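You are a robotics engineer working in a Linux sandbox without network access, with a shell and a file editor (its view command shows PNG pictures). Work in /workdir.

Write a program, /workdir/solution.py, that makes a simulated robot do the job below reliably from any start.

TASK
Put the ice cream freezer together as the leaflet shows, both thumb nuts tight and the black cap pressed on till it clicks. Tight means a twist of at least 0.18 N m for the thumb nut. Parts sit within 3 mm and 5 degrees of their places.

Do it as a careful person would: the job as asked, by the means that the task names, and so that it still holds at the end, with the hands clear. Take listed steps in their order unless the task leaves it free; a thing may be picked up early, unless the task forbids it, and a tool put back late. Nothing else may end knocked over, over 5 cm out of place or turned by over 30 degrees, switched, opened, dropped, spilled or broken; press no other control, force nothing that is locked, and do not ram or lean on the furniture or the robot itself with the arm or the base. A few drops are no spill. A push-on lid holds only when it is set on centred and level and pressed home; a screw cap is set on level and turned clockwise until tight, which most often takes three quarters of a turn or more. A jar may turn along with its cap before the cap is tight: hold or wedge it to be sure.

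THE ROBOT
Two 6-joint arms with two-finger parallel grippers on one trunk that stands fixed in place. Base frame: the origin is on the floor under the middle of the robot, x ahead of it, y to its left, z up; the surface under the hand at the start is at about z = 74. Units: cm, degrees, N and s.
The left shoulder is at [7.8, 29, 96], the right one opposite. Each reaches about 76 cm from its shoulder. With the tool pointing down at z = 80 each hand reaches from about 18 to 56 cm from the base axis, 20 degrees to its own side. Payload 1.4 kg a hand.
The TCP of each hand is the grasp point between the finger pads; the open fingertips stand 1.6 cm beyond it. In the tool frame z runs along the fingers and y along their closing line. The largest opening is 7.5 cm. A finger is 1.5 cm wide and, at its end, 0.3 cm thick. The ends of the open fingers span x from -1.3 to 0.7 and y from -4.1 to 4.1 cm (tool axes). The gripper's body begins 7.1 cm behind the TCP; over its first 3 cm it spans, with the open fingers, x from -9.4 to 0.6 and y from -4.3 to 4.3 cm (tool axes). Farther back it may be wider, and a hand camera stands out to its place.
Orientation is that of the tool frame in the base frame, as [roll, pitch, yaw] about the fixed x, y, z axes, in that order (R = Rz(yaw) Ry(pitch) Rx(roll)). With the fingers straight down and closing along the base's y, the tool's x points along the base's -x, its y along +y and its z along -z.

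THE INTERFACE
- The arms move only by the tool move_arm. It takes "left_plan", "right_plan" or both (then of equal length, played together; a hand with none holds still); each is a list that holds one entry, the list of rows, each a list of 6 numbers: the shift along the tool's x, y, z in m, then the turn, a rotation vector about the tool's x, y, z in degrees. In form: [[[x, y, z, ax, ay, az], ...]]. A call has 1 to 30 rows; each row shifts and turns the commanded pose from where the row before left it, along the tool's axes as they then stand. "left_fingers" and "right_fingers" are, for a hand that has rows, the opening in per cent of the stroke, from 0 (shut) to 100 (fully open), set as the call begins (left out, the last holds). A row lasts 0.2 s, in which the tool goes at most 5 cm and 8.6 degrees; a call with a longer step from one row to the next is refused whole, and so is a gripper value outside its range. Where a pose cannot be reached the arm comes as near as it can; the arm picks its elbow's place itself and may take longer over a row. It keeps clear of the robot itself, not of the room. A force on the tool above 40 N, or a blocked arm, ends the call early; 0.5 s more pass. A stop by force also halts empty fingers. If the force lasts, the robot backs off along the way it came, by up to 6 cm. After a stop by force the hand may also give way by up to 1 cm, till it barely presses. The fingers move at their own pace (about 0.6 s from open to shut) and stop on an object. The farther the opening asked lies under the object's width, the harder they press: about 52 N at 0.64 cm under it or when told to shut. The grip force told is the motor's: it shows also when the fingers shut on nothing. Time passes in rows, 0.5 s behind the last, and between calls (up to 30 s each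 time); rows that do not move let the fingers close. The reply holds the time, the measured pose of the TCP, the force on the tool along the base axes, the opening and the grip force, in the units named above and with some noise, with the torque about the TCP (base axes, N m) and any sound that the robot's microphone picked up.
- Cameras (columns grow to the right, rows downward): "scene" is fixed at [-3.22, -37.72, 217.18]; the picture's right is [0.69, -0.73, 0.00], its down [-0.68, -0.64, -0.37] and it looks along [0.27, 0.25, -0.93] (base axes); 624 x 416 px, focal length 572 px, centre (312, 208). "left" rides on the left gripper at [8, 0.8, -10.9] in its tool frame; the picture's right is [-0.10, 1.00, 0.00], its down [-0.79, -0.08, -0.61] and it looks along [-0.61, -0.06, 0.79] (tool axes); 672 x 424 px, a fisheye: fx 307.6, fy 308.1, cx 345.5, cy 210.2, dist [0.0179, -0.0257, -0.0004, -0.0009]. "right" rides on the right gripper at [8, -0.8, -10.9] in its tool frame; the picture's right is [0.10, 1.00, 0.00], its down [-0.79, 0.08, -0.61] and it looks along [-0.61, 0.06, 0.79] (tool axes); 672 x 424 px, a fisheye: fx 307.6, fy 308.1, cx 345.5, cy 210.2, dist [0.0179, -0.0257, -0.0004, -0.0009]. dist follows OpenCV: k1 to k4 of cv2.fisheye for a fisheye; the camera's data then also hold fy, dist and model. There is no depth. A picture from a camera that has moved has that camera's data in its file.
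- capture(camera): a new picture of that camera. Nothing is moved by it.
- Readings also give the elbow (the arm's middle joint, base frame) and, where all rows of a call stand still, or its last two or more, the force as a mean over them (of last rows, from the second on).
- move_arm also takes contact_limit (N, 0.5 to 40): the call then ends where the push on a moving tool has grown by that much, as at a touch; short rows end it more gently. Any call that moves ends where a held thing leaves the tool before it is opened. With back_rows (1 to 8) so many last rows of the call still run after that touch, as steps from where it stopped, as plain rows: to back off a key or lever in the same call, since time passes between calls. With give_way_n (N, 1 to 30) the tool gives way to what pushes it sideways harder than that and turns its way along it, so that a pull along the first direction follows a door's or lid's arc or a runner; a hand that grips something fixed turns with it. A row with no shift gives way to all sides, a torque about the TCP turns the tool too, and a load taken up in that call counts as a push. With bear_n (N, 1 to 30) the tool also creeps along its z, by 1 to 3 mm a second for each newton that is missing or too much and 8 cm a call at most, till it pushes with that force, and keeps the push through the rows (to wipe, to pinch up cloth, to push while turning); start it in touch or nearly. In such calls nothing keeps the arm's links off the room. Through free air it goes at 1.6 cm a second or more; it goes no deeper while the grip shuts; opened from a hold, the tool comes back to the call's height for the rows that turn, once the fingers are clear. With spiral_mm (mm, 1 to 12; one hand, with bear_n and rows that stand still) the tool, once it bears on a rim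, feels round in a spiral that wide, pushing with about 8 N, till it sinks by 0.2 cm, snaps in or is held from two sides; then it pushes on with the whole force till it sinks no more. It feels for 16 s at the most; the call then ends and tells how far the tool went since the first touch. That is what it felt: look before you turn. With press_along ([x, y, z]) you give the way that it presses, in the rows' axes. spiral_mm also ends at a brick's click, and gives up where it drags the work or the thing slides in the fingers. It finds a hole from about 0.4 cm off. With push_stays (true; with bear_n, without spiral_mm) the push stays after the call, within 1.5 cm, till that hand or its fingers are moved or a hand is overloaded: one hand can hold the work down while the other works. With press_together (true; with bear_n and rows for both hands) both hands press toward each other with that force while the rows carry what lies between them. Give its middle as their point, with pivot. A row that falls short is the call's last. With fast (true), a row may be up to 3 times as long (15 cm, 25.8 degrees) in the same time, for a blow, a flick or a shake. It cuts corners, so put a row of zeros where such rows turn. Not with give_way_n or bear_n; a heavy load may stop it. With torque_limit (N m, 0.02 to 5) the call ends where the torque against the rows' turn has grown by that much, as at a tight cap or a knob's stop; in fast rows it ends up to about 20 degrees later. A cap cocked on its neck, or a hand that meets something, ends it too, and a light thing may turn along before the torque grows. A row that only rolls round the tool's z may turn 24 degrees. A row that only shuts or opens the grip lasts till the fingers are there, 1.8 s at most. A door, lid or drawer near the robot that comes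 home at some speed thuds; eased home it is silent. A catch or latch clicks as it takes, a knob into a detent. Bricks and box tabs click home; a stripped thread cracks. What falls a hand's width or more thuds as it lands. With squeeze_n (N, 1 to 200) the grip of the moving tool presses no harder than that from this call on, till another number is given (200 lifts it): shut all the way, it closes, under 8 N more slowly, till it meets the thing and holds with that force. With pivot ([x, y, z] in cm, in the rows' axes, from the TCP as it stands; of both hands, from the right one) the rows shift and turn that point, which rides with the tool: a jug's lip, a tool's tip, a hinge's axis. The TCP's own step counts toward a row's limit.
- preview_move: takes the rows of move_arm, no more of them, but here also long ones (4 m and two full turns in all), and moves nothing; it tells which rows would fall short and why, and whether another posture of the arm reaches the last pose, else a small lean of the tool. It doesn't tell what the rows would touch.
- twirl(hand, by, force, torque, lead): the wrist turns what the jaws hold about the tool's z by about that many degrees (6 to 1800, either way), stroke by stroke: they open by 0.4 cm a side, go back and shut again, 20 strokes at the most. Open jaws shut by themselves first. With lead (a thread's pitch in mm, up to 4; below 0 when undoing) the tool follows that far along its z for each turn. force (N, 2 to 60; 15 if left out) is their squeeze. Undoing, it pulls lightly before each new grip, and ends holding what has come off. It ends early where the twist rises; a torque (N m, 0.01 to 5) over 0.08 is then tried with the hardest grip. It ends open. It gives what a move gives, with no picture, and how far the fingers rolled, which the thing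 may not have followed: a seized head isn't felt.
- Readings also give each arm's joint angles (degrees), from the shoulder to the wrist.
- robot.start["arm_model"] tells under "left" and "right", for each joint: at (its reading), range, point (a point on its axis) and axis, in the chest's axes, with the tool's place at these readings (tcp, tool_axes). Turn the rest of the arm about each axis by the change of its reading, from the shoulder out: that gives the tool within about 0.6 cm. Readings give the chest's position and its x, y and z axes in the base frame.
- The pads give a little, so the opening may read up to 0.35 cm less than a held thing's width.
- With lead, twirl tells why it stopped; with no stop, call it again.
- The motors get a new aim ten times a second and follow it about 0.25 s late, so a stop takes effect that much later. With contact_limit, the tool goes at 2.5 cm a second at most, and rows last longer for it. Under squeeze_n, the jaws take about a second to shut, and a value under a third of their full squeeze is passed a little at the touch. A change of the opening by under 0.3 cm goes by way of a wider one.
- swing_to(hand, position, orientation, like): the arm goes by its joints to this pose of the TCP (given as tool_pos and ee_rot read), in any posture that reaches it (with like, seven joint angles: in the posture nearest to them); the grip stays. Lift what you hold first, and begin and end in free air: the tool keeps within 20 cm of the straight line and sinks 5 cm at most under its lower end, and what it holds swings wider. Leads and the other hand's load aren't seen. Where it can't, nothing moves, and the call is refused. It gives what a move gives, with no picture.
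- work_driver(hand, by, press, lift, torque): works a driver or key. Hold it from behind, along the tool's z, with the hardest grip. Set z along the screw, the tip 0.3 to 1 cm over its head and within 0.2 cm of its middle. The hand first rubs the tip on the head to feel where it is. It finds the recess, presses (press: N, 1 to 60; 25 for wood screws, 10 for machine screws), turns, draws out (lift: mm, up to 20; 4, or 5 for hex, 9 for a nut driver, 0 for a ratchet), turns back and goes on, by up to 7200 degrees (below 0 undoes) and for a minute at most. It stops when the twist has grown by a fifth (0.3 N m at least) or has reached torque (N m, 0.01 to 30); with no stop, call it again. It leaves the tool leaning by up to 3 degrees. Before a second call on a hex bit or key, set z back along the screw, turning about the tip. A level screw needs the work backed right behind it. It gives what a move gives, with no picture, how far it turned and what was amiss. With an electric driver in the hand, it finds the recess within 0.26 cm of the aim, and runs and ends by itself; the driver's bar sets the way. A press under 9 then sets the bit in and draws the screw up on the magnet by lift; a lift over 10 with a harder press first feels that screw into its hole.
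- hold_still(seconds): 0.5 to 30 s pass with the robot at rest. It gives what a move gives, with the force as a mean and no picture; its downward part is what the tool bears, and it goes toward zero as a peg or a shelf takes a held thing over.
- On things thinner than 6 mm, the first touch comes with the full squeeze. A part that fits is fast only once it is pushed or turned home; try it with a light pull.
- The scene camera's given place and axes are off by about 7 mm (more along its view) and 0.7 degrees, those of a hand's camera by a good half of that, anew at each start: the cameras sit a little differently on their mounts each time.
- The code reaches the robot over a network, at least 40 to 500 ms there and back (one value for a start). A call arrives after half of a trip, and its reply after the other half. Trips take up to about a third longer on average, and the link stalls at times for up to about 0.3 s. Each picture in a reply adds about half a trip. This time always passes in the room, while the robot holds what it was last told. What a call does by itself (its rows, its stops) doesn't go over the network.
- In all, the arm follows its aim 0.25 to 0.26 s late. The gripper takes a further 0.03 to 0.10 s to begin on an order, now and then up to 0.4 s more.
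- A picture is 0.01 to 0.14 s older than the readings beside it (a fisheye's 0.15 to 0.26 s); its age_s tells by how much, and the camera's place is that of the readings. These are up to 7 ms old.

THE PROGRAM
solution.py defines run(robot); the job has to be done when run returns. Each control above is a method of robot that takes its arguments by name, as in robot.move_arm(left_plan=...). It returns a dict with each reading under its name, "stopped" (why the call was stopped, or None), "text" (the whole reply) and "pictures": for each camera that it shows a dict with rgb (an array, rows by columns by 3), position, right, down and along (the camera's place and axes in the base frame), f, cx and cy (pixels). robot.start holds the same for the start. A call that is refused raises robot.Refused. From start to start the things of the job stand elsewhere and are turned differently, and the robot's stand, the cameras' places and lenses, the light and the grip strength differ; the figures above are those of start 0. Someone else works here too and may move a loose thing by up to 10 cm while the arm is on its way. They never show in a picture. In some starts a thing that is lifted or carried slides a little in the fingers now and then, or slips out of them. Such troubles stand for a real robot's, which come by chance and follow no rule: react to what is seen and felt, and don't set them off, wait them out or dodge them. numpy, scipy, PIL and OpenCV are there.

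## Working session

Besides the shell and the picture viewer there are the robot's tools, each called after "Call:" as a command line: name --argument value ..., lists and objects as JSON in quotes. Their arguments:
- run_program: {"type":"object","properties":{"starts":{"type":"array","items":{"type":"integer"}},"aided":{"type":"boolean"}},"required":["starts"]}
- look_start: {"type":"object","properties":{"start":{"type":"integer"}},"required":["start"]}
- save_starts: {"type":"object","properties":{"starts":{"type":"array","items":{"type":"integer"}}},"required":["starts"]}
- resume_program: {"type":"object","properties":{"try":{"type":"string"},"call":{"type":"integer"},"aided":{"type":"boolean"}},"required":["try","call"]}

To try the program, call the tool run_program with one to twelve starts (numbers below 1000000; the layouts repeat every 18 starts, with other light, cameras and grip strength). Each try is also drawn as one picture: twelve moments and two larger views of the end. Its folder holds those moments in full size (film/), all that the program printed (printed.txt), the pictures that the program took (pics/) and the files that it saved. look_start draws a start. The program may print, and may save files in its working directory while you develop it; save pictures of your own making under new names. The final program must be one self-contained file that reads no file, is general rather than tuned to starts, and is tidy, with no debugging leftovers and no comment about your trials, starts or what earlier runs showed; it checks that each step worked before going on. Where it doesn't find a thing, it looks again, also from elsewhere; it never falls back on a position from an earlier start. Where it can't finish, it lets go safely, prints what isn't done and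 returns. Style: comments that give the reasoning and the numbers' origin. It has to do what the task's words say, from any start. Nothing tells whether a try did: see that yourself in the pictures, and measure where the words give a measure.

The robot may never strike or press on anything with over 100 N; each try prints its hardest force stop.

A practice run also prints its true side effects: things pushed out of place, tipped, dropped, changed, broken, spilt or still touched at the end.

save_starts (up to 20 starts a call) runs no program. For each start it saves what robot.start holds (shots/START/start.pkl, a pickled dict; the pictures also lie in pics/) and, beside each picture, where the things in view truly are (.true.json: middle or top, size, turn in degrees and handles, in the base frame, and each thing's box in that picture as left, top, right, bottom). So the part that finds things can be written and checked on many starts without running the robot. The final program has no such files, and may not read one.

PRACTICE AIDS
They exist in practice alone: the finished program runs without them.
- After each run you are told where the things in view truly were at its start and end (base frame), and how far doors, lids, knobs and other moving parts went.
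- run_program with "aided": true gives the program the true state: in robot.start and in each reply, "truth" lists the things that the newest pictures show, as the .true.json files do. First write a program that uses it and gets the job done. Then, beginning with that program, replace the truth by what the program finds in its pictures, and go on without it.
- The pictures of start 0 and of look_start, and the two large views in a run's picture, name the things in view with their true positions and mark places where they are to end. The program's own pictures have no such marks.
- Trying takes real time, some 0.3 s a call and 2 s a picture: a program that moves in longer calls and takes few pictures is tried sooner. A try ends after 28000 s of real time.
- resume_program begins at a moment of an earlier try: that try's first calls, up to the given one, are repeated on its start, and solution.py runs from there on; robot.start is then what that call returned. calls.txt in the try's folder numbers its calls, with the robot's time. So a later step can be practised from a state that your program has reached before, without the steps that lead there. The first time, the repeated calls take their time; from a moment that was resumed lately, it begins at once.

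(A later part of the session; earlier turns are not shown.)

```bash
cd /workdir && ls && wc -l src/*.py && cat b.sh mk.sh last.sh && cat src/job.py
```

```text
__pycache__
b.sh
crop.py
dev.py
kin0.py
last.sh
mk.sh
mont.py
o000_left.jpg
o000_right.jpg
off.py
old
pics
reach.py
runs
sheet.py
shots
solution.py
src
stack.py
start0
t1.py
t10.py
t11.py
t12.py
t13.py
t14.py
t15.py
t16.py
t17.py
t18.py
t19.py
t2.py
t20.py
t21.py
t22.py
t23.py
t24.py
t25.py
t26.py
t3.py
t4.py
t5.py
t6.py
t7.py
t8.py
t9.py
v
z.py
   245 src/arm.py
    40 src/ba.py
    90 src/belief.py
    67 src/devbase.py
    52 src/e1.py
    54 src/e2.py
    30 src/e3.py
     9 src/e4.py
    17 src/e5.py
    15 src/e6.py
    12 src/e7.py
    16 src/e8.py
    16 src/e9.py
    37 src/ecommon.py
    22 src/errfit.py
    42 src/exp_base.py
    72 src/find.py
   156 src/geom.py
   426 src/job.py
    99 src/kinds.py
     5 src/m1.py
    50 src/parts.py
   257 src/plan.py
    80 src/search.py
    54 src/shapes0.py
    29 src/shapes1.py
    28 src/shapes2.py
   313 src/vis.py
   191 src/vis0.py
  2524 total
./mk.sh geom vis belief parts search arm kinds find plan job devbase ecommon $1
#!/bin/bash
cd /workdir; for n in "$@"; do cat src/$n.py; echo; echo; done > solution.py; python3 -m py_compile solution.py
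cut -c1-200 /workdir/runs/$(ls /workdir/runs | tail -1)/dbg.txt
ORDER = ('canister', 'dasher', 'lid', 'bridge', 'nut', 'nut', 'crank', 'cap')
STATIONS = [(35, 32), (38, -14), (58, 36), (60, -14), (64, 12), (28, 8), (45, 58), (45, -40)]  # points that cover the table
PITCH = 0.1  # cm that a nut sinks in a turn


class Job(Planner):
    def __init__(self, robot):
        super().__init__(Rig(robot))
        belief = self.rig.belief
        self.pail, self.steps, self.rest = Part(belief, 'pail'), [Part(belief, name) for name in ORDER], Part(belief, 'rest')
        self.rig.parts = [self.pail, *self.steps, self.rest]

    # Looking

    def begin(self):
        rig, pictures = self.rig, self.rig.robot.start['pictures']
        finder = Finder(rig)
        for arm in rig.arms:
            rig.calibrate(rig.view(arm, pictures))
        for arm in (None, *rig.arms):
            finder.add(rig.view(arm, pictures))
        for arm in rig.arms:
            self.park(arm)
        # Large parts first: they tell where the cameras are, and account for what they hide.
        self.survey(sorted([self.pail, *self.steps], key=lambda p: -p.mesh.radius), finder)
        if self.named('bridge').seen:
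            self.rest.put(self.named('bridge'), pose(-Z * 1.2), doubt((0.2, 0.2, 0.02), (0.1, 0.1, 1)))
            self.rest.pass_to(None)
            self.rest.seen = True

    def survey(self, parts, finder=None):
        """Looks for those of the parts that are not known, from more and more places."""
        rig, fresh, finder = self.rig, finder is not None, finder or Finder(self.rig)
        stations = [] if fresh else [np.r_[p.middle()[:2], TABLE + 2] for p in parts if not p.seen for _ in range(2)][:4]
        near, asked = len(stations), []
        stations += [np.array([x, y, TABLE + 2]) for x, y in STATIONS]
        arms = [None] if fresh else [None, *rig.arms]
        for turn in range(len(stations) + 6):
            for arm in arms:
                finder.add(rig.view(arm))
            for part in parts:
                if not part.seen:
                    finder.find(part, part.kind.rests[:1 if fresh and turn < 6 else None], 24 if turn <= near and not fresh else np.inf)
            print('  survey', turn, 'missing', [p.name for p in parts if not p.seen])  # dev
            for view in finder.views[-len(arms):]: note(rig, view, {})  # dev
            if all(part.seen for part in parts):
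                return
            hunches = [(score, point) for score, part, point in finder.hunches if not part.seen and all(np.linalg.norm(point - p) > 4 for p in asked)]
            if hunches and len(asked) < 6:
                asked.append(max(hunches, key=lambda h: h[0])[1])
                stations.insert(0, asked[-1])
            if not stations:
                return
            arm, T = self.lookout(stations.pop(0), [view.camera.pose()[:3, 3] for view in finder.views])
            arms = [None, arm] if arm else []
            if arm:
                self.travel(arm, T, fingers=7.5)

    def look(self, arm, *parts):
        """Takes a picture and takes in the pail and these parts. Tells whether the last of them was seen.
        A loose part that should be in plain view and is not has been moved, and counts as lost."""
        view = self.rig.view(arm)
        fits = {part: self.rig.sight(view, part, self.jumps(part)) for part in dict.fromkeys((self.pail, *parts)) if part.seen}
        note(self.rig, view, fits)  # dev
        for part, fit in fits.items():
            if part.holder is None and not fit.good and fit.support < 0.5 and fit.share > 0.45 and fit.count > 20:
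                part.seen = False
        if not self.pail.seen:
            raise Trouble('the pail is not where it was')
        return bool(parts) and parts[-1].seen and fits[parts[-1]].good

    def jumps(self, part):
        """Covariances of the sudden moves that a part may make. Between the pads it slides and swings
        in their plane; standing, it is pushed over the table; on the pail it shifts or drops within its play."""
        if isinstance(part.holder, Arm):
            axes, sizes = pose(part.grip.point, part.local[:3, :3].T), [doubt((k, 0.1 * k, k), (3 * k, 10 * k, 5 * k)) for k in (0.15, 0.6)]
        elif part.holder:
            axes, sizes = np.eye(4), [doubt((0.1, 0.1, k), (4 * k, 4 * k, 8)) for k in (0.3, 0.8)]
        else:
            axes, sizes = pose(part.mesh.middle, part.local[:3, :3].T), [doubt((0.3, 0.3, 0.02), (0.3, 0.3, 3))]
        return [adjoint(axes) * size @ (adjoint(axes) * size).T for size in sizes]

    def misfit(self, part):
        """How far the part lies beside its place and above it (cm), and by how much it is tilted."""
        T = inv(self.pail.pose()) @ part.pose()
        return np.hypot(T[0, 3] - part.stud, T[1, 3]), T[2, 3] - part.kind.seat, tilt_of(T)

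    # Moving

    def check(self, arm):
        """Makes sure that the last move went through, and that what was held still is."""
        part, halted = self.held(arm), arm.halted
        if halted:
            arm.send([arm.aim] * 3)
        if part and arm.width < max(0.12, part.grip.width - 0.8):
            part.pass_to(None)
            part.seen = False
            raise Trouble('the %s left the fingers' % part.name)
        if halted:
            raise Trouble('the %s arm was stopped: %s' % (arm.side, halted))

    def travel(self, arm, goal, **options):
        self.park(self.rig.other(arm))
        arm.follow(sum(self.route(arm, goal), []), **options)
        self.check(arm)

    def park(self, arm):
        """Swings the arm out to its side, clear of the other's work and of the scene camera's view."""
        goal = arm.chain.forward(np.array([48 * np.sign(arm.chain.base[1]) * arm.chain.axes[0, 2], 0, 85, 80, 90, 0]))
        if gap(arm.pose(), goal)[0] > 6:
            arm.follow(sum(self.route(arm, goal), []))
            self.check(arm)

    def steer(self, arm, T, tolerance, tries=3, **options):
        for _ in range(tries):
            arm.glide(T, pace=1.2, **options)
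            self.check(arm)
            if gap(arm.pose(), T)[0] < tolerance:
                break

    def shift(self, arm, by):
        """Moves the hand straight by so much, or as far as the arm goes."""
        shares = [share for share in np.linspace(1, 0.1, 10) if arm.slack(shifted(arm.pose(), by * share)) > 0]
        if shares:
            arm.glide(shifted(arm.pose(), by * shares[0]), pace=1.2, free=False)
            self.check(arm)

    def pick(self, part, hold):
        arm, grip = hold.arm, hold.grip.moved(inv(part.pose()) @ hold.tool)
        print('PICK', part.name, arm.side, f'cost {hold.cost:.1f} lean {180 - tilt_of(hold.tool):.0f}', hold.tool[:3, 3])  # dev

        def before(far):
            return part.pose() @ grip.tool @ pose(-Z * far)

        # The hand waits with its fingertips over the part's top, for the part may have been moved.
        top = apply(part.pose(), part.mesh.points)[:, 2].max()
        far = np.clip((top + 1.5 - hold.tool[2, 3]) / max(0.5, -hold.tool[2, 2]) + 1.6, 3, 9)
        while far > 1 and (arm.slack(before(far)) < 2 or hand_room(before(far), grip.width + 3, self.obstacles(part)) < 0.6):
            far -= 0.5
        self.park(self.rig.other(arm))
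        arm.follow(self.route(arm, before(far))[0], fingers=min(7.5, grip.width + 3))
        self.check(arm)
        loose = [p for p in self.steps if p.seen and p.holder is None]
        self.look(arm, *loose)
        if not all(p.seen for p in loose):
            raise Trouble('the %s is not where it was' % next(p.name for p in loose if not p.seen))
        self.travel(arm, before(far))
        if not self.look(arm, part):
            part.seen = False
            raise Trouble('the %s is not where it was' % part.name)
        arm.glide(before(1.0), pace=1.2, fingers=grip.width + 2)
        self.check(arm)
        self.look(arm, part)
        if not part.seen:
            raise Trouble('the %s is not where it was' % part.name)
        self.steer(arm, before(0), 0.13)
        show(arm, 'at grip', before(0))  # dev
        arm.jaws(0)
        seated = part.holder is not None
        part.pass_to(arm)
        part.grip = grip
        # The closing jaws centre the part between them.
        part.loosen(doubt((0.1, 0.3, 0.06), (1.5, 1.5, 3)), pose(apply(part.pose(), grip.point), arm.pose()[:3, :3]))
        part.local = shifted(part.local, -Y * apply(part.local, grip.point)[1])
        was = part.local  # dev
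        self.check(arm)
        self.shift(arm, Z * (max(0.5, part.kind.lift() - self.misfit(part)[1]) if seated else 2.5))
        self.look(arm, part)
        show(arm, 'lifted'); print('   in hand moved', p6(inv(was) @ part.local))  # dev

    def release(self, part, holder):
        """Lets go of the part and draws the hand back. Tells whether the part is then seen."""
        arm = part.holder
        arm.ease()
        part.pass_to(holder)
        part.loosen(doubt((0.08, 0.08, 0.15), 1))
        arm.jaws(part.grip.width + 1.2)
        self.shift(arm, unit(0.5 * Z - arm.pose()[:3, 2]) * 3.5)
        return self.look(arm, part)

    def set_down(self, part):
        """Sets the held part down on a free spot of the table."""
        arm, kind = part.holder, part.kind
        grip = part.grip.moved(inv(part.local))
        put = self.relay(part, [Hold(0, arm, grip, None)], self.finishes(part))
        if put is None:
            raise Trouble('there is no room to set the %s down' % part.name)
        goal = put.tool @ part.local
        print('SET DOWN', part.name, p6(goal), f'cost {put.cost:.1f} lean {180 - tilt_of(put.tool):.0f}')  # dev
        self.travel(arm, shifted(put.tool, Z * 2.5))
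        self.look(arm, *[p for p in self.steps if p.seen and p.holder is None], part)
        arm.glide(shifted(goal, Z * 0.8) @ inv(part.local), shifted(goal, -Z * 0.3) @ inv(part.local), pace=0.5, free=False)
        self.check(arm)
        arm.ease()
        middle, T = part.middle(), part.pose()
        rest = min((R @ S for R in kind.rests for S in kind.alike), key=lambda R: np.linalg.norm(R[2, :3] - T[2, :3]) + 0.1 * abs(R[2, 3] - T[2, 3]))
        arm.jaws(grip.width + 2)
        part.put(None, upright([*middle[:2], 0], yaw_of(T @ inv(rest))) @ rest, np.zeros(6))
        part.loosen(doubt((0.4, 0.4, 0.03), (0.2, 0.2, 5) if rest[2, 2] > 0.9 else 4), pose(middle))
        self.shift(arm, -arm.pose()[:3, 2] * 4.5)
        part.seen = self.look(arm, part)

    # Fitting

    def over(self, part, home, guide, height, up):
        """The part's pose, level and turned as at home (pail's axes), up cm over that height on the guide's axis."""
        point = apply(guide.pose(), [*home[:2, 3], height] if guide is self.pail else Z * height)
        return pose(point + Z * up, (self.pail.pose() @ home)[:3, :3])

    def align(self, part, home, guide, height, play):
        """Brings the part in line with the guide, just over that height on it."""
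        arm = part.holder
        for attempt in range(5):
            self.look(arm, guide, part)
            T = self.over(part, home, guide, height, 0.35)
            off = part.pose()[:3, 3] - T[:3, 3]
            print('   gate', guide.name, height, 'off', off, rotvec(part.pose() @ inv(T)), 'F', arm.force)  # dev
            if np.hypot(*off[:2]) < play + 0.02 * attempt and off[2] < max(0.4, 3 * play) or attempt == 4:
                break
            arm.glide(T @ inv(part.local), pace=1.2)
            self.check(arm)

    def sink(self, part, home, within):
        """Lets the part down from its last gate till it is so near its seat. Where it catches, it is
        moved round in a widening circle; the crank is also rocked, to find the square."""
        arm = part.holder
        name, height, _ = part.kind.gates[-1]
        for attempt in range(4):
            T = self.over(part, home, self.named(name), height, 0)
            T[2, 3] = (self.pail.pose() @ home)[2, 3] + within - 0.6
            if attempt:
                T[2, 3] = max(T[2, 3], part.pose()[2, 3] - 0.6)
                rock = Z * 5 * attempt * (part.name == 'crank')
                circle = [turned(shifted(T, heading(720 * t) * 0.15 * attempt * min(1, 2 * t + 0.3)), rock * np.sin(2 * np.pi * t), T[:3, 3]) for t in np.linspace(0, 1, 21)[1:]]
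                arm.glide(*[U @ inv(part.local) for U in circle], pace=0.6, free=False)
                T[2, 3] = (self.pail.pose() @ home)[2, 3] + within - 0.6
            self.descend(arm, T @ inv(part.local))
            self.look(arm, part)
            print('   sunk', attempt, np.array(self.misfit(part)), 'F', arm.force); truth(self.rig, part.name)  # dev
            if self.misfit(part)[1] < within:
                return True
        return False

    def descend(self, arm, T):
        """Goes down to T in short stretches, and no farther where the hand stays behind: the arm is soft,
        so that a centimetre of command beyond a touch presses with some 5 to 10 N."""
        while True:
            drop = arm.pose()[2, 3] - T[2, 3]
            goal = shifted(T, Z * max(0, drop - 1.6))
            arm.glide(goal, pace=0.5, free=False)
            self.check(arm)
            if drop <= 1.6 or arm.pose()[2, 3] - goal[2, 3] > 0.9:
                return

    def fit(self, part, hold):
        """Takes the held part to its place, fastens it and lets go."""
        arm, kind = hold.arm, part.kind
        home = inv(self.pail.pose()) @ hold.tool @ part.local
        self.travel(arm, shifted(hold.tool, Z * kind.lift()))
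        for name, height, play in kind.gates:
            self.align(part, home, self.named(name), height, play)
        dump(self, part.name + '_over')  # dev
        # A nut's thread takes 0.6 cm over its seat, and the cap rests on its catch 0.3 cm over.
        down = self.sink(part, home, {'nut': 0.72, 'cap': 0.5}.get(part.name, 0.2))
        if not down and self.misfit(part)[1] > kind.lift() - 1.3:  # not even on its first gate, so it would fall
            self.shift(arm, Z * 1.5)
            raise Trouble('the %s does not go on' % part.name)
        fast = self.screw(part) if part.name == 'nut' else self.press(part) if part.name == 'cap' else True
        seen = self.release(part, self.pail) if part.holder is arm else self.look(arm, part)
        part.seen = seen or self.inspect(part)
        aside, above, tilt = self.misfit(part)
        print('   released', part.name, np.array(self.misfit(part)), seen, fast); truth(self.rig, part.name)  # dev
        # The crank droops by 8 degrees on its square until the cap holds it.
        part.home = part.seen and fast and aside < 0.3 and abs(above) < 0.3 and tilt < (12 if part.name == 'crank' else 4)
        if not part.home:
            raise Trouble('the %s is not home' % part.name)

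    def inspect(self, part):
        """Looks at a part on the pail from above, from up to two places. Tells whether it is there."""
        eyes = []
        for _ in range(2):
            arm, T = self.lookout(apply(part.pose(), part.mesh.middle + Z * part.mesh.half[2]), eyes)
            if arm:
                self.travel(arm, T, fingers=7.5)
                eyes.append(arm.camera.pose()[:3, 3])
                if self.look(arm, part):
                    return True
        return False

    def press(self, cap):
        """Presses the cap harder and harder till it clicks, which takes about 10 N."""
        arm, self.rig.heard = cap.holder, ''
        for force in (8, 12, 16, 21, 27):
            T = pose(apply(self.named('dasher').pose(), Z * 15)[:2].tolist() + [cap.pose()[2, 3] - 0.15], cap.pose()[:3, :3])
            arm.glide(T @ inv(cap.local), push=force, free=False, rest=3)
            print('   press', force, np.array(self.misfit(cap)), 'F', arm.force, self.rig.heard); truth(self.rig, 'cap')  # dev
            if self.rig.heard:
                break
            self.check(arm)
        return bool(self.rig.heard)

    def stroke(self, nut, arm, grip):
        """The widest range of yaws (clockwise end, other end) through which the grip can turn the nut."""
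        yaws, obstacles = np.arange(0, 720, 10), self.obstacles(nut, self.named('bridge'))
        tools = np.array([self.pail.pose() @ upright([nut.stud, 0, nut.kind.seat], yaw) @ grip.tool for yaw in yaws[:36]])
        q, slack = arm.posture(tools)
        free = [s > 5 and abs(angle - 90) < 55 and hand_room(T, grip.width + 1, obstacles) > 0.7 for T, s, angle in zip(tools, slack, q[:, 4])] * 2
        runs = [(yaws[i], yaws[i] + 10 * (free[i:] + [False]).index(False) - 10) for i in range(36) if free[i]]
        low, high = max(runs, key=lambda r: r[1] - r[0], default=(0, 0))
        spare = max(0, high - low - 180) / 2
        return low + spare, high - spare

    def screw(self, nut):
        """Runs the held nut down its stud stroke by stroke and tightens it. Tells whether it is tight."""
        arm, pail = nut.holder, self.pail
        grip, yaw = nut.grip.moved(inv(nut.local)), yaw_of(inv(pail.pose()) @ nut.pose())
        low, high = self.stroke(nut, arm, grip)
        yaw = low + (yaw - low) % 360
        low = low if yaw <= high + 20 else yaw
        ranges = {g: self.stroke(nut, arm, g) for g in nut.kind.grips if g.final and g.lean % 8 == 0 and g.lean > -20}
        best = max(ranges, key=lambda g: ranges[g][1] - ranges[g][0] - abs(g.lean))
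        print('   strokes', (low, high), yaw, 'then', best.lean, ranges[best])  # dev
        nut.pass_to(pail)

        def tools(first, last, step):
            """Readings that turn the hand about the stud, at the nut's height."""
            angles = np.linspace(first, last, int(abs(last - first) / step) + 2)[1:]
            return [arm.joints_for(pail.pose() @ upright([nut.stud, 0, nut.local[2, 3]], angle) @ grip.tool) for angle in angles]

        def twist():
            """The hand's yaw and the torque that it bears about the stud."""
            T = inv(pail.pose()) @ arm.pose() @ inv(grip.tool)
            lever = (arm.pose()[:3, 3] - nut.pose()[:3, 3]) / 100
            return yaw + wrap(yaw_of(T) - yaw), (arm.torque + np.cross(lever, arm.force))[2]

        drags, heights, tight, hard = [], [], False, False
        for count in range(60):
            start = yaw
            if not hard:
                # A light grip and a low limit, so that the nut stops gently when it comes to bear.
                arm.follow(tools(start, low, 8), free=False, squeeze_n=12, torque_limit=0.12)
                yaw, torque = twist()
                hard = bool(arm.halted) and self.misfit(nut)[1] < 0.2
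                drags += [torque] * (not arm.halted)
            if hard and yaw - low > 25:
                tight, yaw = self.tighten(arm, tools, twist, yaw, low, np.median(drags[-5:] or [0.1]))
            nut.local = nut.local @ upright(Z * PITCH * (yaw - start) / 360, yaw - start)
            nut.loosen(doubt((0.02, 0.02, 0.04), (0.5, 0.5, 8)))
            arm.ease()
            if tight:
                break
            arm.jaws(grip.width + 1.0)
            grip, (low, high) = best, ranges[best]
            yaw = low + wrap(yaw - (low + high) / 2) + (high - low) / 2
            arm.follow(tools(yaw, high, 8))
            self.check(arm)
            if not self.look(arm, nut) and self.misfit(nut)[1] > 0.3 and not self.look(arm, nut):
                break
            heights.append(self.misfit(nut)[1])
            print('   stroke', count, f'{start:.0f}>{yaw:.0f}', np.array(self.misfit(nut)), 'torque', round(twist()[1], 2), drags[-1:], hard); truth(self.rig, 'nut')  # dev
            # Two turns that do not take it down by a quarter of their due show that the thread has not taken.
            back = int(720 / (high - low)) + 1
            if len(heights) > back and heights[-1] > 0.4 and heights[-1 - back] - heights[-1] < 0.05:
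                break
            yaw = high
            arm.follow(tools(high, high, 8), fingers=0, squeeze_n=12, rest=5, free=False)
        arm.jaws(grip.width + 1.2)
        self.shift(arm, unit(0.5 * Z - arm.pose()[:3, 2]) * 3.5)
        return tight

    def tighten(self, arm, tools, twist, yaw, low, drag):
        """Turns on with the full grip in small steps. The torque grows by 0.013 N m a degree, and its reading
        is good to 0.05 N m once the joints' drag is taken off; 0.3 N m twice running is well over the 0.18 asked."""
        arm.jaws(0)
        aim, loads = yaw, []
        while aim > low:
            step = 4 if loads and loads[-1] > 0.1 else 8
            arm.follow(tools(aim, aim - step, 2), free=False, rest=3)
            aim -= step
            yaw, torque = twist()
            loads.append(torque - drag)
            print('     tighten', f'{aim:.0f} {yaw:.1f} {loads[-1]:.2f}', arm.force); truth(self.rig, 'nut')  # dev
            if min([0, *loads][-2:]) > 0.3 or loads[-1] > 0.5:
                return True, yaw
            self.check(arm)
        return False, yaw

    # The whole job

    def choose_stud(self, nut):
        """Of the free studs, the one that the nut gets to more easily."""
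        costs = {}
        for nut.stud in {STUD, -STUD} - {p.stud for p in self.steps if p.home}:
            costs[nut.stud] = min((hold.cost for hold in self.finishes(nut).values()), default=np.inf)
        nut.stud = min(costs, key=costs.get)

    def install(self, part):
        """One try at the part's step, from whatever state things are in."""
        self.survey([p for p in (self.pail, *self.steps) if not p.home]) if not all(p.seen for p in (self.pail, *self.steps)) else None
        for needed in (self.pail, part):
            if not needed.seen:
                raise Trouble('the %s is not to be seen' % needed.name)
        if part.name == 'nut' and not part.stud:
            self.choose_stud(part)
        if not isinstance(part.holder, Arm):
            self.pick(part, self.plan(part)[0])
            truth(self.rig, part.name)  # dev
        hold = self.at_seat(part, part.holder, part.grip.moved(inv(part.local)), sure=0.3)
        if hold:
            print('FIT', part.name, f'cost {hold.cost:.1f} lean {180 - tilt_of(hold.tool):.0f}')  # dev
            self.fit(part, hold)
        else:
            self.set_down(part)

    def assemble(self):
        for part in self.steps:
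            for attempt in range(12):
                if part.home:
                    break
                try:
                    self.install(part)
                except Trouble as trouble:
                    print(trouble)
            dump(self, part.name + str(self.steps.index(part)))  # dev
            if not part.home:
                return
```

```bash
cd /workdir && cat src/arm.py src/kinds.py
```

```text
class Trouble(Exception):
    """A step did not work out."""


class Arm:
    """One arm. Its readings come from the motors; the true joint angles differ from them by an
    offset, a sag under the hand's weight, play in the gears and a small wobble, and its foot sits
    a little askew. All of that is estimated."""

    def __init__(self, rig, side):
        self.rig, self.side, belief = rig, side, rig.belief
        start = rig.robot.start
        self.chain = Chain(start['arm_model'][side], np.array(start['chest position']))
        self.foot = Thing(belief, side + ' foot', None, None, pose(self.chain.base), doubt(0.7, (0.9, 0.9, 0)))
        self.slot = belief.claim(self, np.r_[1.2, 1, 1, 2.5, 2.5, 2.5, np.repeat([0.25, 0.03, WOBBLE], 6)])
        self.errors = np.r_[np.zeros(6), SAG, PLAY, np.zeros(6)]
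        self.play, self.q, self.width, self.halted = np.zeros(6), None, None, False
        self.hand = Thing(belief, side + ' hand', None, self)
        self.read(start)
        self.aim, self.bias, self.way = self.reading, np.zeros(6), np.zeros(6)
        self.mount = inv(self.reading) @ View(start['pictures'][side]).pose
        self.camera = Thing(belief, side + ' camera', None, self, self.mount, doubt(0.6, 0.35))

    def read(self, reply):
        side = self.side
        self.reading = pose(reply[side + '_tool_pos'], Rotation.from_euler('xyz', reply[side + '_ee_rot'], degrees=True).as_matrix())
        self.force, self.torque = np.array(reply[side + '_contact_force']), np.array(reply[side + '_ft_torque'])
        self.grip = reply[side + '_gripper_force']
        if self.width != reply[side + '_gripper_width']:
            self.width = reply[side + '_gripper_width']
            self.fingers = Mesh(*finger_pieces(self.width), PALM)
            self.hand.mesh = Mesh(*finger_pieces(self.width), PALM, *WRIST)
        # The pose is told more finely than the joint angles, so these are worked back from it.
        told, q = np.array(reply[side + '_joint angles'])[self.chain.used], self.chain.inverse(self.reading)
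        q = q if np.abs(q - told).max() < 1 else told
        travel = np.zeros(6) if self.q is None else q - self.q
        travel = np.sign(travel) * np.maximum(np.abs(travel) - 0.06, 0)  # less the readings' noise
        self.q, self.play = q, np.clip(self.play - travel / 0.15, -1, 1)
        keep = np.r_[np.ones(18), np.exp(-np.abs(travel) / 0.7)]
        belief = self.rig.belief
        self.errors = self.errors * keep
        belief.P[self.slot] *= keep[:, None]
        belief.P[:, self.slot] *= keep
        belief.loosen(self.slot, np.r_[0.01 * np.sqrt(np.abs(travel)), np.zeros(12), WOBBLE * np.sqrt(1 - keep[18:] ** 2)])
        self.absorb(0)

    def basis(self, q):
        """The joints' errors (degrees) per unit of each unknown."""
        T, points, axes = self.chain.links(q)
        lever = np.sum(axes * np.cross(apply(T, [-3.5, 0, -9.5]) - points, -Z), axis=1)
        return np.hstack([np.eye(6), np.diag(lever / 30), np.diag(self.play), np.eye(6)])

    def absorb(self, change):
        self.errors = self.errors + change
        B = self.basis(self.q)
        self.skew = self.foot.pose() @ pose(-self.chain.base)
        T, points, axes = self.chain.links(self.q + B @ self.errors)
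        self.true = self.skew @ T
        self.screws = adjoint(self.skew) @ np.radians(np.vstack([np.cross(points, axes).T, axes.T])) @ B

    def pose(self):
        return self.true

    def rates(self):
        J = self.foot.rates()
        J[:, self.slot] = self.screws
        return J

    def pose_at(self, q):
        """Where the tool truly is at these readings."""
        return self.skew @ self.chain.forward(q + self.basis(q) @ self.errors)

    def joints_for(self, T):
        """The readings at which the tool is truly at T."""
        q = self.chain.inverse(inv(self.skew) @ T)
        if np.isnan(q).any():
            raise Trouble('a pose lies beyond the %s arm' % self.side)
        return q - self.basis(q - self.errors[:6]) @ self.errors

    def posture(self, T):
        """For one pose or many: the readings there, roughly, and how many degrees they keep from the
        nearest joint limit (below 0: out of reach)."""
        q = np.nan_to_num(self.chain.inverse(inv(self.skew) @ T), nan=-999) - self.errors[:6]
        # The elbow is straight at 14 degrees; near that the arm cannot be steered outward.
        return q, np.minimum(np.minimum(q - self.chain.low, self.chain.high - q).min(axis=-1), (q[..., 2] - 22) / 2)

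    def slack(self, T):
        return self.posture(T)[1]

    def bodies(self):
        """The hand and, as stout blocks, the links: (mesh, pose)."""
        joints = apply(self.skew, self.chain.links(self.q)[1])
        corners = block(*[(-4.3, 4.3)] * 3, 'black')[0]
        links = Mesh(*(solid(np.vstack([a + corners, b + corners]), 'black') for a, b in zip(joints, joints[1:])))
        return [(self.hand.mesh, self.pose()), (links, np.eye(4))]

    def send(self, aims, fingers=None, **options):
        """Plays these commanded poses, a row each, or more where the step is too long for one."""
        if fingers is not None:
            options[self.side + '_fingers'] = float(np.clip(100 * fingers / 7.5, 0, 100))
        poses = [self.aim]
        for T in aims:
            start, (far, angle) = poses[-1], gap(poses[-1], T)
            count = int(max(1, np.ceil(far / 4.8), np.ceil(angle / 8.4)))
            poses += [between(start, T, (i + 1) / count) for i in range(count)]
        for first in range(0, len(poses) - 1, 30):
            some = poses[first:first + 31]
            rows = [[float(v) for v in (*step[:3, 3] / 100, *rotvec(step))] for step in (inv(A) @ B for A, B in zip(some, some[1:]))]
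            reply = self.rig.call('move_arm', **{self.side + '_plan': [rows]}, **options)
            self.halted = reply['stopped'] or next((key for key in reply if 'out of reach' in key), None)
            self.aim = self.reading if self.halted else some[-1]
            if self.halted:
                break

    def follow(self, path, rest=2, free=True, push=0.0, **options):
        """Takes the joints through these readings. Friction makes each joint trail its command by
        a dead band, so the command leads by that much in the way the joint goes. What is left
        over at the end of a free move (the load, a command that a stop has shifted) is learnt.
        push: the command leads by so much more that the tool presses straight down with this force."""
        aims, last, way = [], self.q, self.way.copy()
        T, points, axes = self.chain.links(path[-1])
        lead = np.degrees(np.sum(axes * np.cross((T[:3, 3] - points) / 100, -Z * push), axis=1) / STIFFNESS)
        for q in path:
            way, last = np.clip(way + (q - last) / 0.12, -1, 1), q
            aims.append(self.chain.forward(q + self.bias + DEAD_BAND * (np.clip(lead / 0.3, -1, 1) if push else way) + lead))
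        self.send(aims + aims[-1:] * rest, **options)
        self.way = way
        if free and not self.halted:
            self.bias = self.bias + 0.6 * np.clip(path[-1] - self.q, -1.5, 1.5) * np.abs(way)

    def ease(self):
        """Stops pressing on anything, so that the hand does not spring away when it lets go."""
        self.way = np.zeros(6)
        self.follow([self.q], free=False)

    def jaws(self, width, squeeze=200):
        self.send([self.aim] * 2, fingers=width, squeeze_n=squeeze)

    def line(self, poses, pace):
        """The readings along straight lines through these true poses, pace cm apart at most."""
        path, last = [], self.pose()
        for T in poses:
            far, angle = gap(last, T)
            count = int(max(1, np.ceil(far / pace), np.ceil(angle / min(6, 2 * pace + 2))))
            path += [self.joints_for(between(last, T, (i + 1) / count)) for i in range(count)]
            last = T
        return path

    def glide(self, *poses, pace=3.0, **options):
        self.follow(self.line(poses, pace), **options)


DEAD_BAND = np.array([0.26, 0.8, 0.35, 0.42, 0.42, 0.35])  # degrees, from slow sweeps of each joint
STIFFNESS = np.array([80, 80, 80, 14, 10, 10])  # N m per radian, from pressing on the table
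# Fitted to camera poses all over the table: degrees per 30 cm of the hand's lever, and half the play.
SAG, PLAY = np.array([0, 0.35, 0, 0.9, 1.1, 0.1]), np.array([0.14, 0.04, 0, 0, 0.06, 0.04])
WOBBLE = 0.08  # degrees that a joint may lie off after a move, beyond what is modelled


class Rig:
    """The robot, with both arms, its cameras and what is known of them."""

    def __init__(self, robot):
        self.robot, self.belief, self.parts, self.tables, self.heard = robot, Belief(), [], {}, ''
        self.left, self.right = self.arms = [Arm(self, 'left'), Arm(self, 'right')]
        self.scene = Thing(self.belief, 'scene camera', None, None, View(robot.start['pictures']['scene']).pose, doubt((0.7, 0.7, 1.5), 0.7))

    def call(self, name, **arguments):
        try:
            reply = getattr(self.robot, name)(**arguments)
        except self.robot.Refused as refusal:
            raise Trouble('the robot refused a move: %s' % refusal)
        self.heard += str(reply.get('heard', ''))
        for arm in self.arms:
            arm.read(reply)
        return reply

    def other(self, arm):
        return self.arms[arm is self.left]

    def view(self, arm, pictures=None):
        """A picture from the arm's camera or (None) the scene's, with the robot itself masked out."""
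        name = arm.side if arm else 'scene'
        view = View((pictures or self.robot.capture(camera=name)['pictures'])[name])
        view.arm, view.camera, view.whole = arm, arm.camera if arm else self.scene, view.free
        C = inv(view.camera.pose())
        bodies = [body for other in self.arms for body in ([(arm.fingers, arm.pose())] if other is arm else other.bodies())]
        view.free = view.free * (cv2.dilate(sum(shadow(view, mesh, C @ T) for mesh, T in bodies), np.ones((7, 7), np.uint8)) == 0)
        if name not in self.tables:
            self.tables[name] = table_colour(view)
        view.table = self.tables[name]
        return view

    def kept(self, view):
        """Lets the view stay of use when the arm has moved on: the filter keeps where its camera was."""
        if view.arm:
            view.camera = Thing(self.belief, 'earlier camera', None, view.camera)
            view.camera.pass_to(None)
        return view

    def hiders(self, view, thing):
        """What may stand between the camera and the thing, as (mesh, pose in the camera)."""
        C = inv(view.camera.pose())
        middle = apply(C @ thing.pose(), thing.mesh.middle)
        found = []
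        for other in self.parts:
            if other is not thing and other.seen:
                U = C @ other.pose()
                m = apply(U, other.mesh.middle)
                along = np.clip(m @ unit(middle), 0, np.linalg.norm(middle))
                if np.linalg.norm(m - along * unit(middle)) < other.mesh.radius + thing.mesh.radius:
                    found.append((other.mesh, U))
        return found

    def sight(self, view, thing, jumps=(), need=0.55):
        """Looks for the thing where it is believed to be, and takes in what the picture shows. jumps:
        covariances of sudden moves that it may have made; one counts if it explains the picture
        clearly better. Gives the fit; its 'good' tells whether the thing was there."""
        camera = view.camera
        H = self.belief.against(thing, camera)
        T, S, others = inv(camera.pose()) @ thing.pose(), self.belief.covariance(H), self.hiders(view, thing)
        fit, leap = Fit(view, thing.mesh, T, S, others), 0
        for jump in jumps:
            if fit.support > 0.85 and fit.surprise < 3:
                break
            wide = Fit(view, thing.mesh, T, S + jump, others)
            if wide.support > fit.support + 0.06 or (fit.surprise > 4.5 and wide.support > fit.support - 0.02):
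                fit, leap = wide, jump
        fit.good, fit.leapt = fit.support >= need and fit.surprise < 6, np.any(leap)
        if fit.good:
            self.belief.P[thing.slot, thing.slot] += leap
            self.belief.settle(H, fit.motion, fit.information)
        return fit

    def calibrate(self, view):
        """The fingers' outline in the camera's own picture tells how it sits on its mount."""
        arm, free = view.arm, view.free
        view.free, view.maps = view.whole.copy(), {}
        view.free[285:] = 0  # lower down the picture shows the palm, which is modelled only roughly
        H = self.belief.against(arm.hand, arm.camera)
        fit = Fit(view, arm.fingers, inv(arm.camera.local), self.belief.covariance(H), rims_only=True)
        if fit.support > 0.5:
            self.belief.settle(H, fit.motion, fit.information)
        view.free, view.maps = free, {}
        return fit
LEANS = range(-16, 57, 8)


class Grip:
    """A way to pinch a part. point: the middle of what the pads cover, in the part's axes; overlap: how
    far they cover it. The fingers lean from the part's axis by lean, in the way of yaw, and by cant to
    the side. final: whether the part sits surely enough in this grip to be set in its place."""

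    def __init__(self, point, width, overlap, yaw, lean, cant, cost, final):
        self.point, self.width, self.final = np.array(point, float), width, final and abs(lean) <= 56
        self.cost, self.lean = cost + (cant / 5) ** 2, lean
        R = rot(heading(yaw) * cant) @ hand_down(yaw, lean)
        # A finger widens to one side, which shifts the middle of a deep overlap.
        middle = R @ [0.1 - 0.25 * overlap * np.cos(np.radians(lean)) ** 2 * (overlap > 1.5), 0, 1.6 - overlap / 2]
        # Leaning fingertips go no deeper than straight ones.
        tips = np.array([(0.655, 0, 1.6), (-0.58, 0, 1.6)]) @ R[2] - middle[2]
        back = min(0, tips.min() + overlap / 2) + max(0, tips.max() - overlap / 2)
        self.tool = pose(self.point - middle - Z * back, R)

    def moved(self, tool):
        """This grip with the tool at another pose on the part."""
        grip = copy(self)
        grip.tool, grip.point = tool, apply(tool @ inv(self.tool), self.point)
        return grip


def grips(points, width, overlap, yaws=(0,), leans=LEANS, cants=(0,), cost=0.0, final=True):
    return [Grip(point, width, overlap, yaw, lean, cant, cost, final) for point in points for yaw in yaws for lean in leans for cant in cants]


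class Kind:
    """A sort of part.

    paint: the colour that it is looked for by. turns: how many yaws of it are alike. downs: its sides,
    other than the bottom, on which it can lie. seat: its height in the pail when home. gates: what it
    meets on its way down and must be in line with, as (part, height on that, play in cm)."""

    def __init__(self, mesh, paint, turns, downs=(), grips=(), seat=0.0, gates=()):
        self.mesh, self.paint, self.turns, self.grips, self.seat, self.gates = mesh, paint, turns, grips, seat, gates
        self.alike = np.array([upright((0, 0, 0), 360 * i / turns) for i in range(turns)])
        self.rests = []
        for down in (-Z, *downs):
            axis = unit(np.cross(down, -Z)) if abs(down[2]) < 1 else Y
            self.rests.append(self.on_table(pose(R=rot(axis * np.degrees(np.arccos(-unit(down)[2]))))))

    def lift(self):
        """How far over its seat the part is clear of the first gate."""
        guide, height, _ = self.gates[0]
        return KINDS[guide].seat + height + 1.0 - self.seat

    def on_table(self, T):
        """The part turned as at T, touching the table, with its middle over the origin."""
        return shifted(T, np.r_[-apply(T, self.mesh.middle)[:2], TABLE - apply(T, self.mesh.points)[:, 2].min()])

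    def yaws(self, rest, step):
        """The different yaws of the part in that rest, so close that none of it moves by over step cm."""
        standing = abs(rest[2, 2]) > 0.9
        period = 360 / self.turns if standing else 360
        count = np.radians(period) * np.linalg.norm(apply(rest, self.mesh.points)[:, :2], axis=1).max() / step
        return np.linspace(0, period, 1 if standing and self.turns >= 12 else int(count) + 1, endpoint=False)


ROUND = 24
KINDS = {
    'pail': Kind(PAIL, 'green', 2),
    'bridge': Kind(BRIDGE, 'red', 2, [], [
        *(g for x in (-4.5, -2.8, 0, 3.4, 4.5) for g in grips([(x, 0, 0.3)], 3.04, 1.2, cants=(0, -7, 7, -14, 14), cost=abs(x) / 4)),
        *(g for x in (-4.5, 0, 4.5) for g in grips([(x, 0, 0.55)], 3.04, 0.66, cants=(0, -7, 7), cost=2 + abs(x) / 4))],
        EAR, [('dasher', 15.8, 0.12), ('pail', STUD_TOP, 0.07)]),
    # Wider than the jaws open, so it is taken by its wall.
    'canister': Kind(CANISTER, 'tin', ROUND, [X], grips([(0, -3.85, 10.2), (0, 3.85, 10.2)], 0.5, 2.0, leans=range(-56, 57, 4)),
                     FLOOR, [('pail', RIM, 0.8), ('pail', 2.4, 0.08)]),
    'lid': Kind(LID, 'tin', ROUND, [], grips([(0, 0, 1.72)], 3.2, 1.2), FLOOR + 11.2 - 0.6, [('dasher', 15.8, 0.1), ('canister', 11.2, 0.08)]),
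    'dasher': Kind(DASHER, 'wood', 4, [X + Y], [
        *grips([(0, 0, 12.4)], 1.0, 2.4, (0, 15, 30, 60, 75)), *grips([(0, 0, 12.4)], 1.0, 2.4, (45,), range(-128, 129, 4))],
        FLOOR + 0.4, [('canister', 11.2, 0.1)]),
    'crank': Kind(CRANK, 'red', 1, [Y, -Y], [
        *grips([(0, 0, 0.72)], 2.2, 1.0, cants=(0, -7, 7)), *grips([(0, 0, 0.72)], 2.2, 1.0, (180,), cants=(0, -7, 7), cost=0.7),
        *grips([(5.79, 0, 3.5)], 2.15, 1.5, (0, 30, 60, 120, 150, 180, 210, 240, 300, 330), cost=1, final=False),
        *grips([(5.79, 0, 3.5)], 2.15, 1.5, (90, 270), range(-136, 137, 4), cost=1, final=False)],
        15.25, [('dasher', 15.8, 0.1), ('dasher', 14.83, 0.06)]),
    'nut': Kind(NUT, 'brass', 12, [heading(15), Z], [
        *grips([(0, 0, 0.97)], 2.7, 1.05, (15,), range(-112, 113, 4)), *grips([(0, 0, 0.8)], 2.7, 0.85, (15,), range(116, 245, 4))],
        EAR + 0.8, [('pail', STUD_TOP, 0.06)]),
    'cap': Kind(CAP, 'black', ROUND, [X], grips([(0, 0, 0.9)], 1.9, 1.2, leans=range(-136, 137, 4)), 16.45, [('dasher', 15.8, 0.06)]),
    'rest': Kind(REST, 'wood', 2),
}
KINDS['bridge'].rests.insert(0, shifted(KINDS['bridge'].rests[0], Z * 1.2))  # on its wooden rest


class Part(Thing):
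    """seen: whether its pose is known. home: whether it has been seen in its place."""

    def __init__(self, belief, name):
        self.kind, self.seen, self.home, self.grip, self.stud = KINDS[name], False, False, None, 0.0
        super().__init__(belief, name, self.kind.mesh)

    def middle(self):
        return apply(self.pose(), self.mesh.middle)
```

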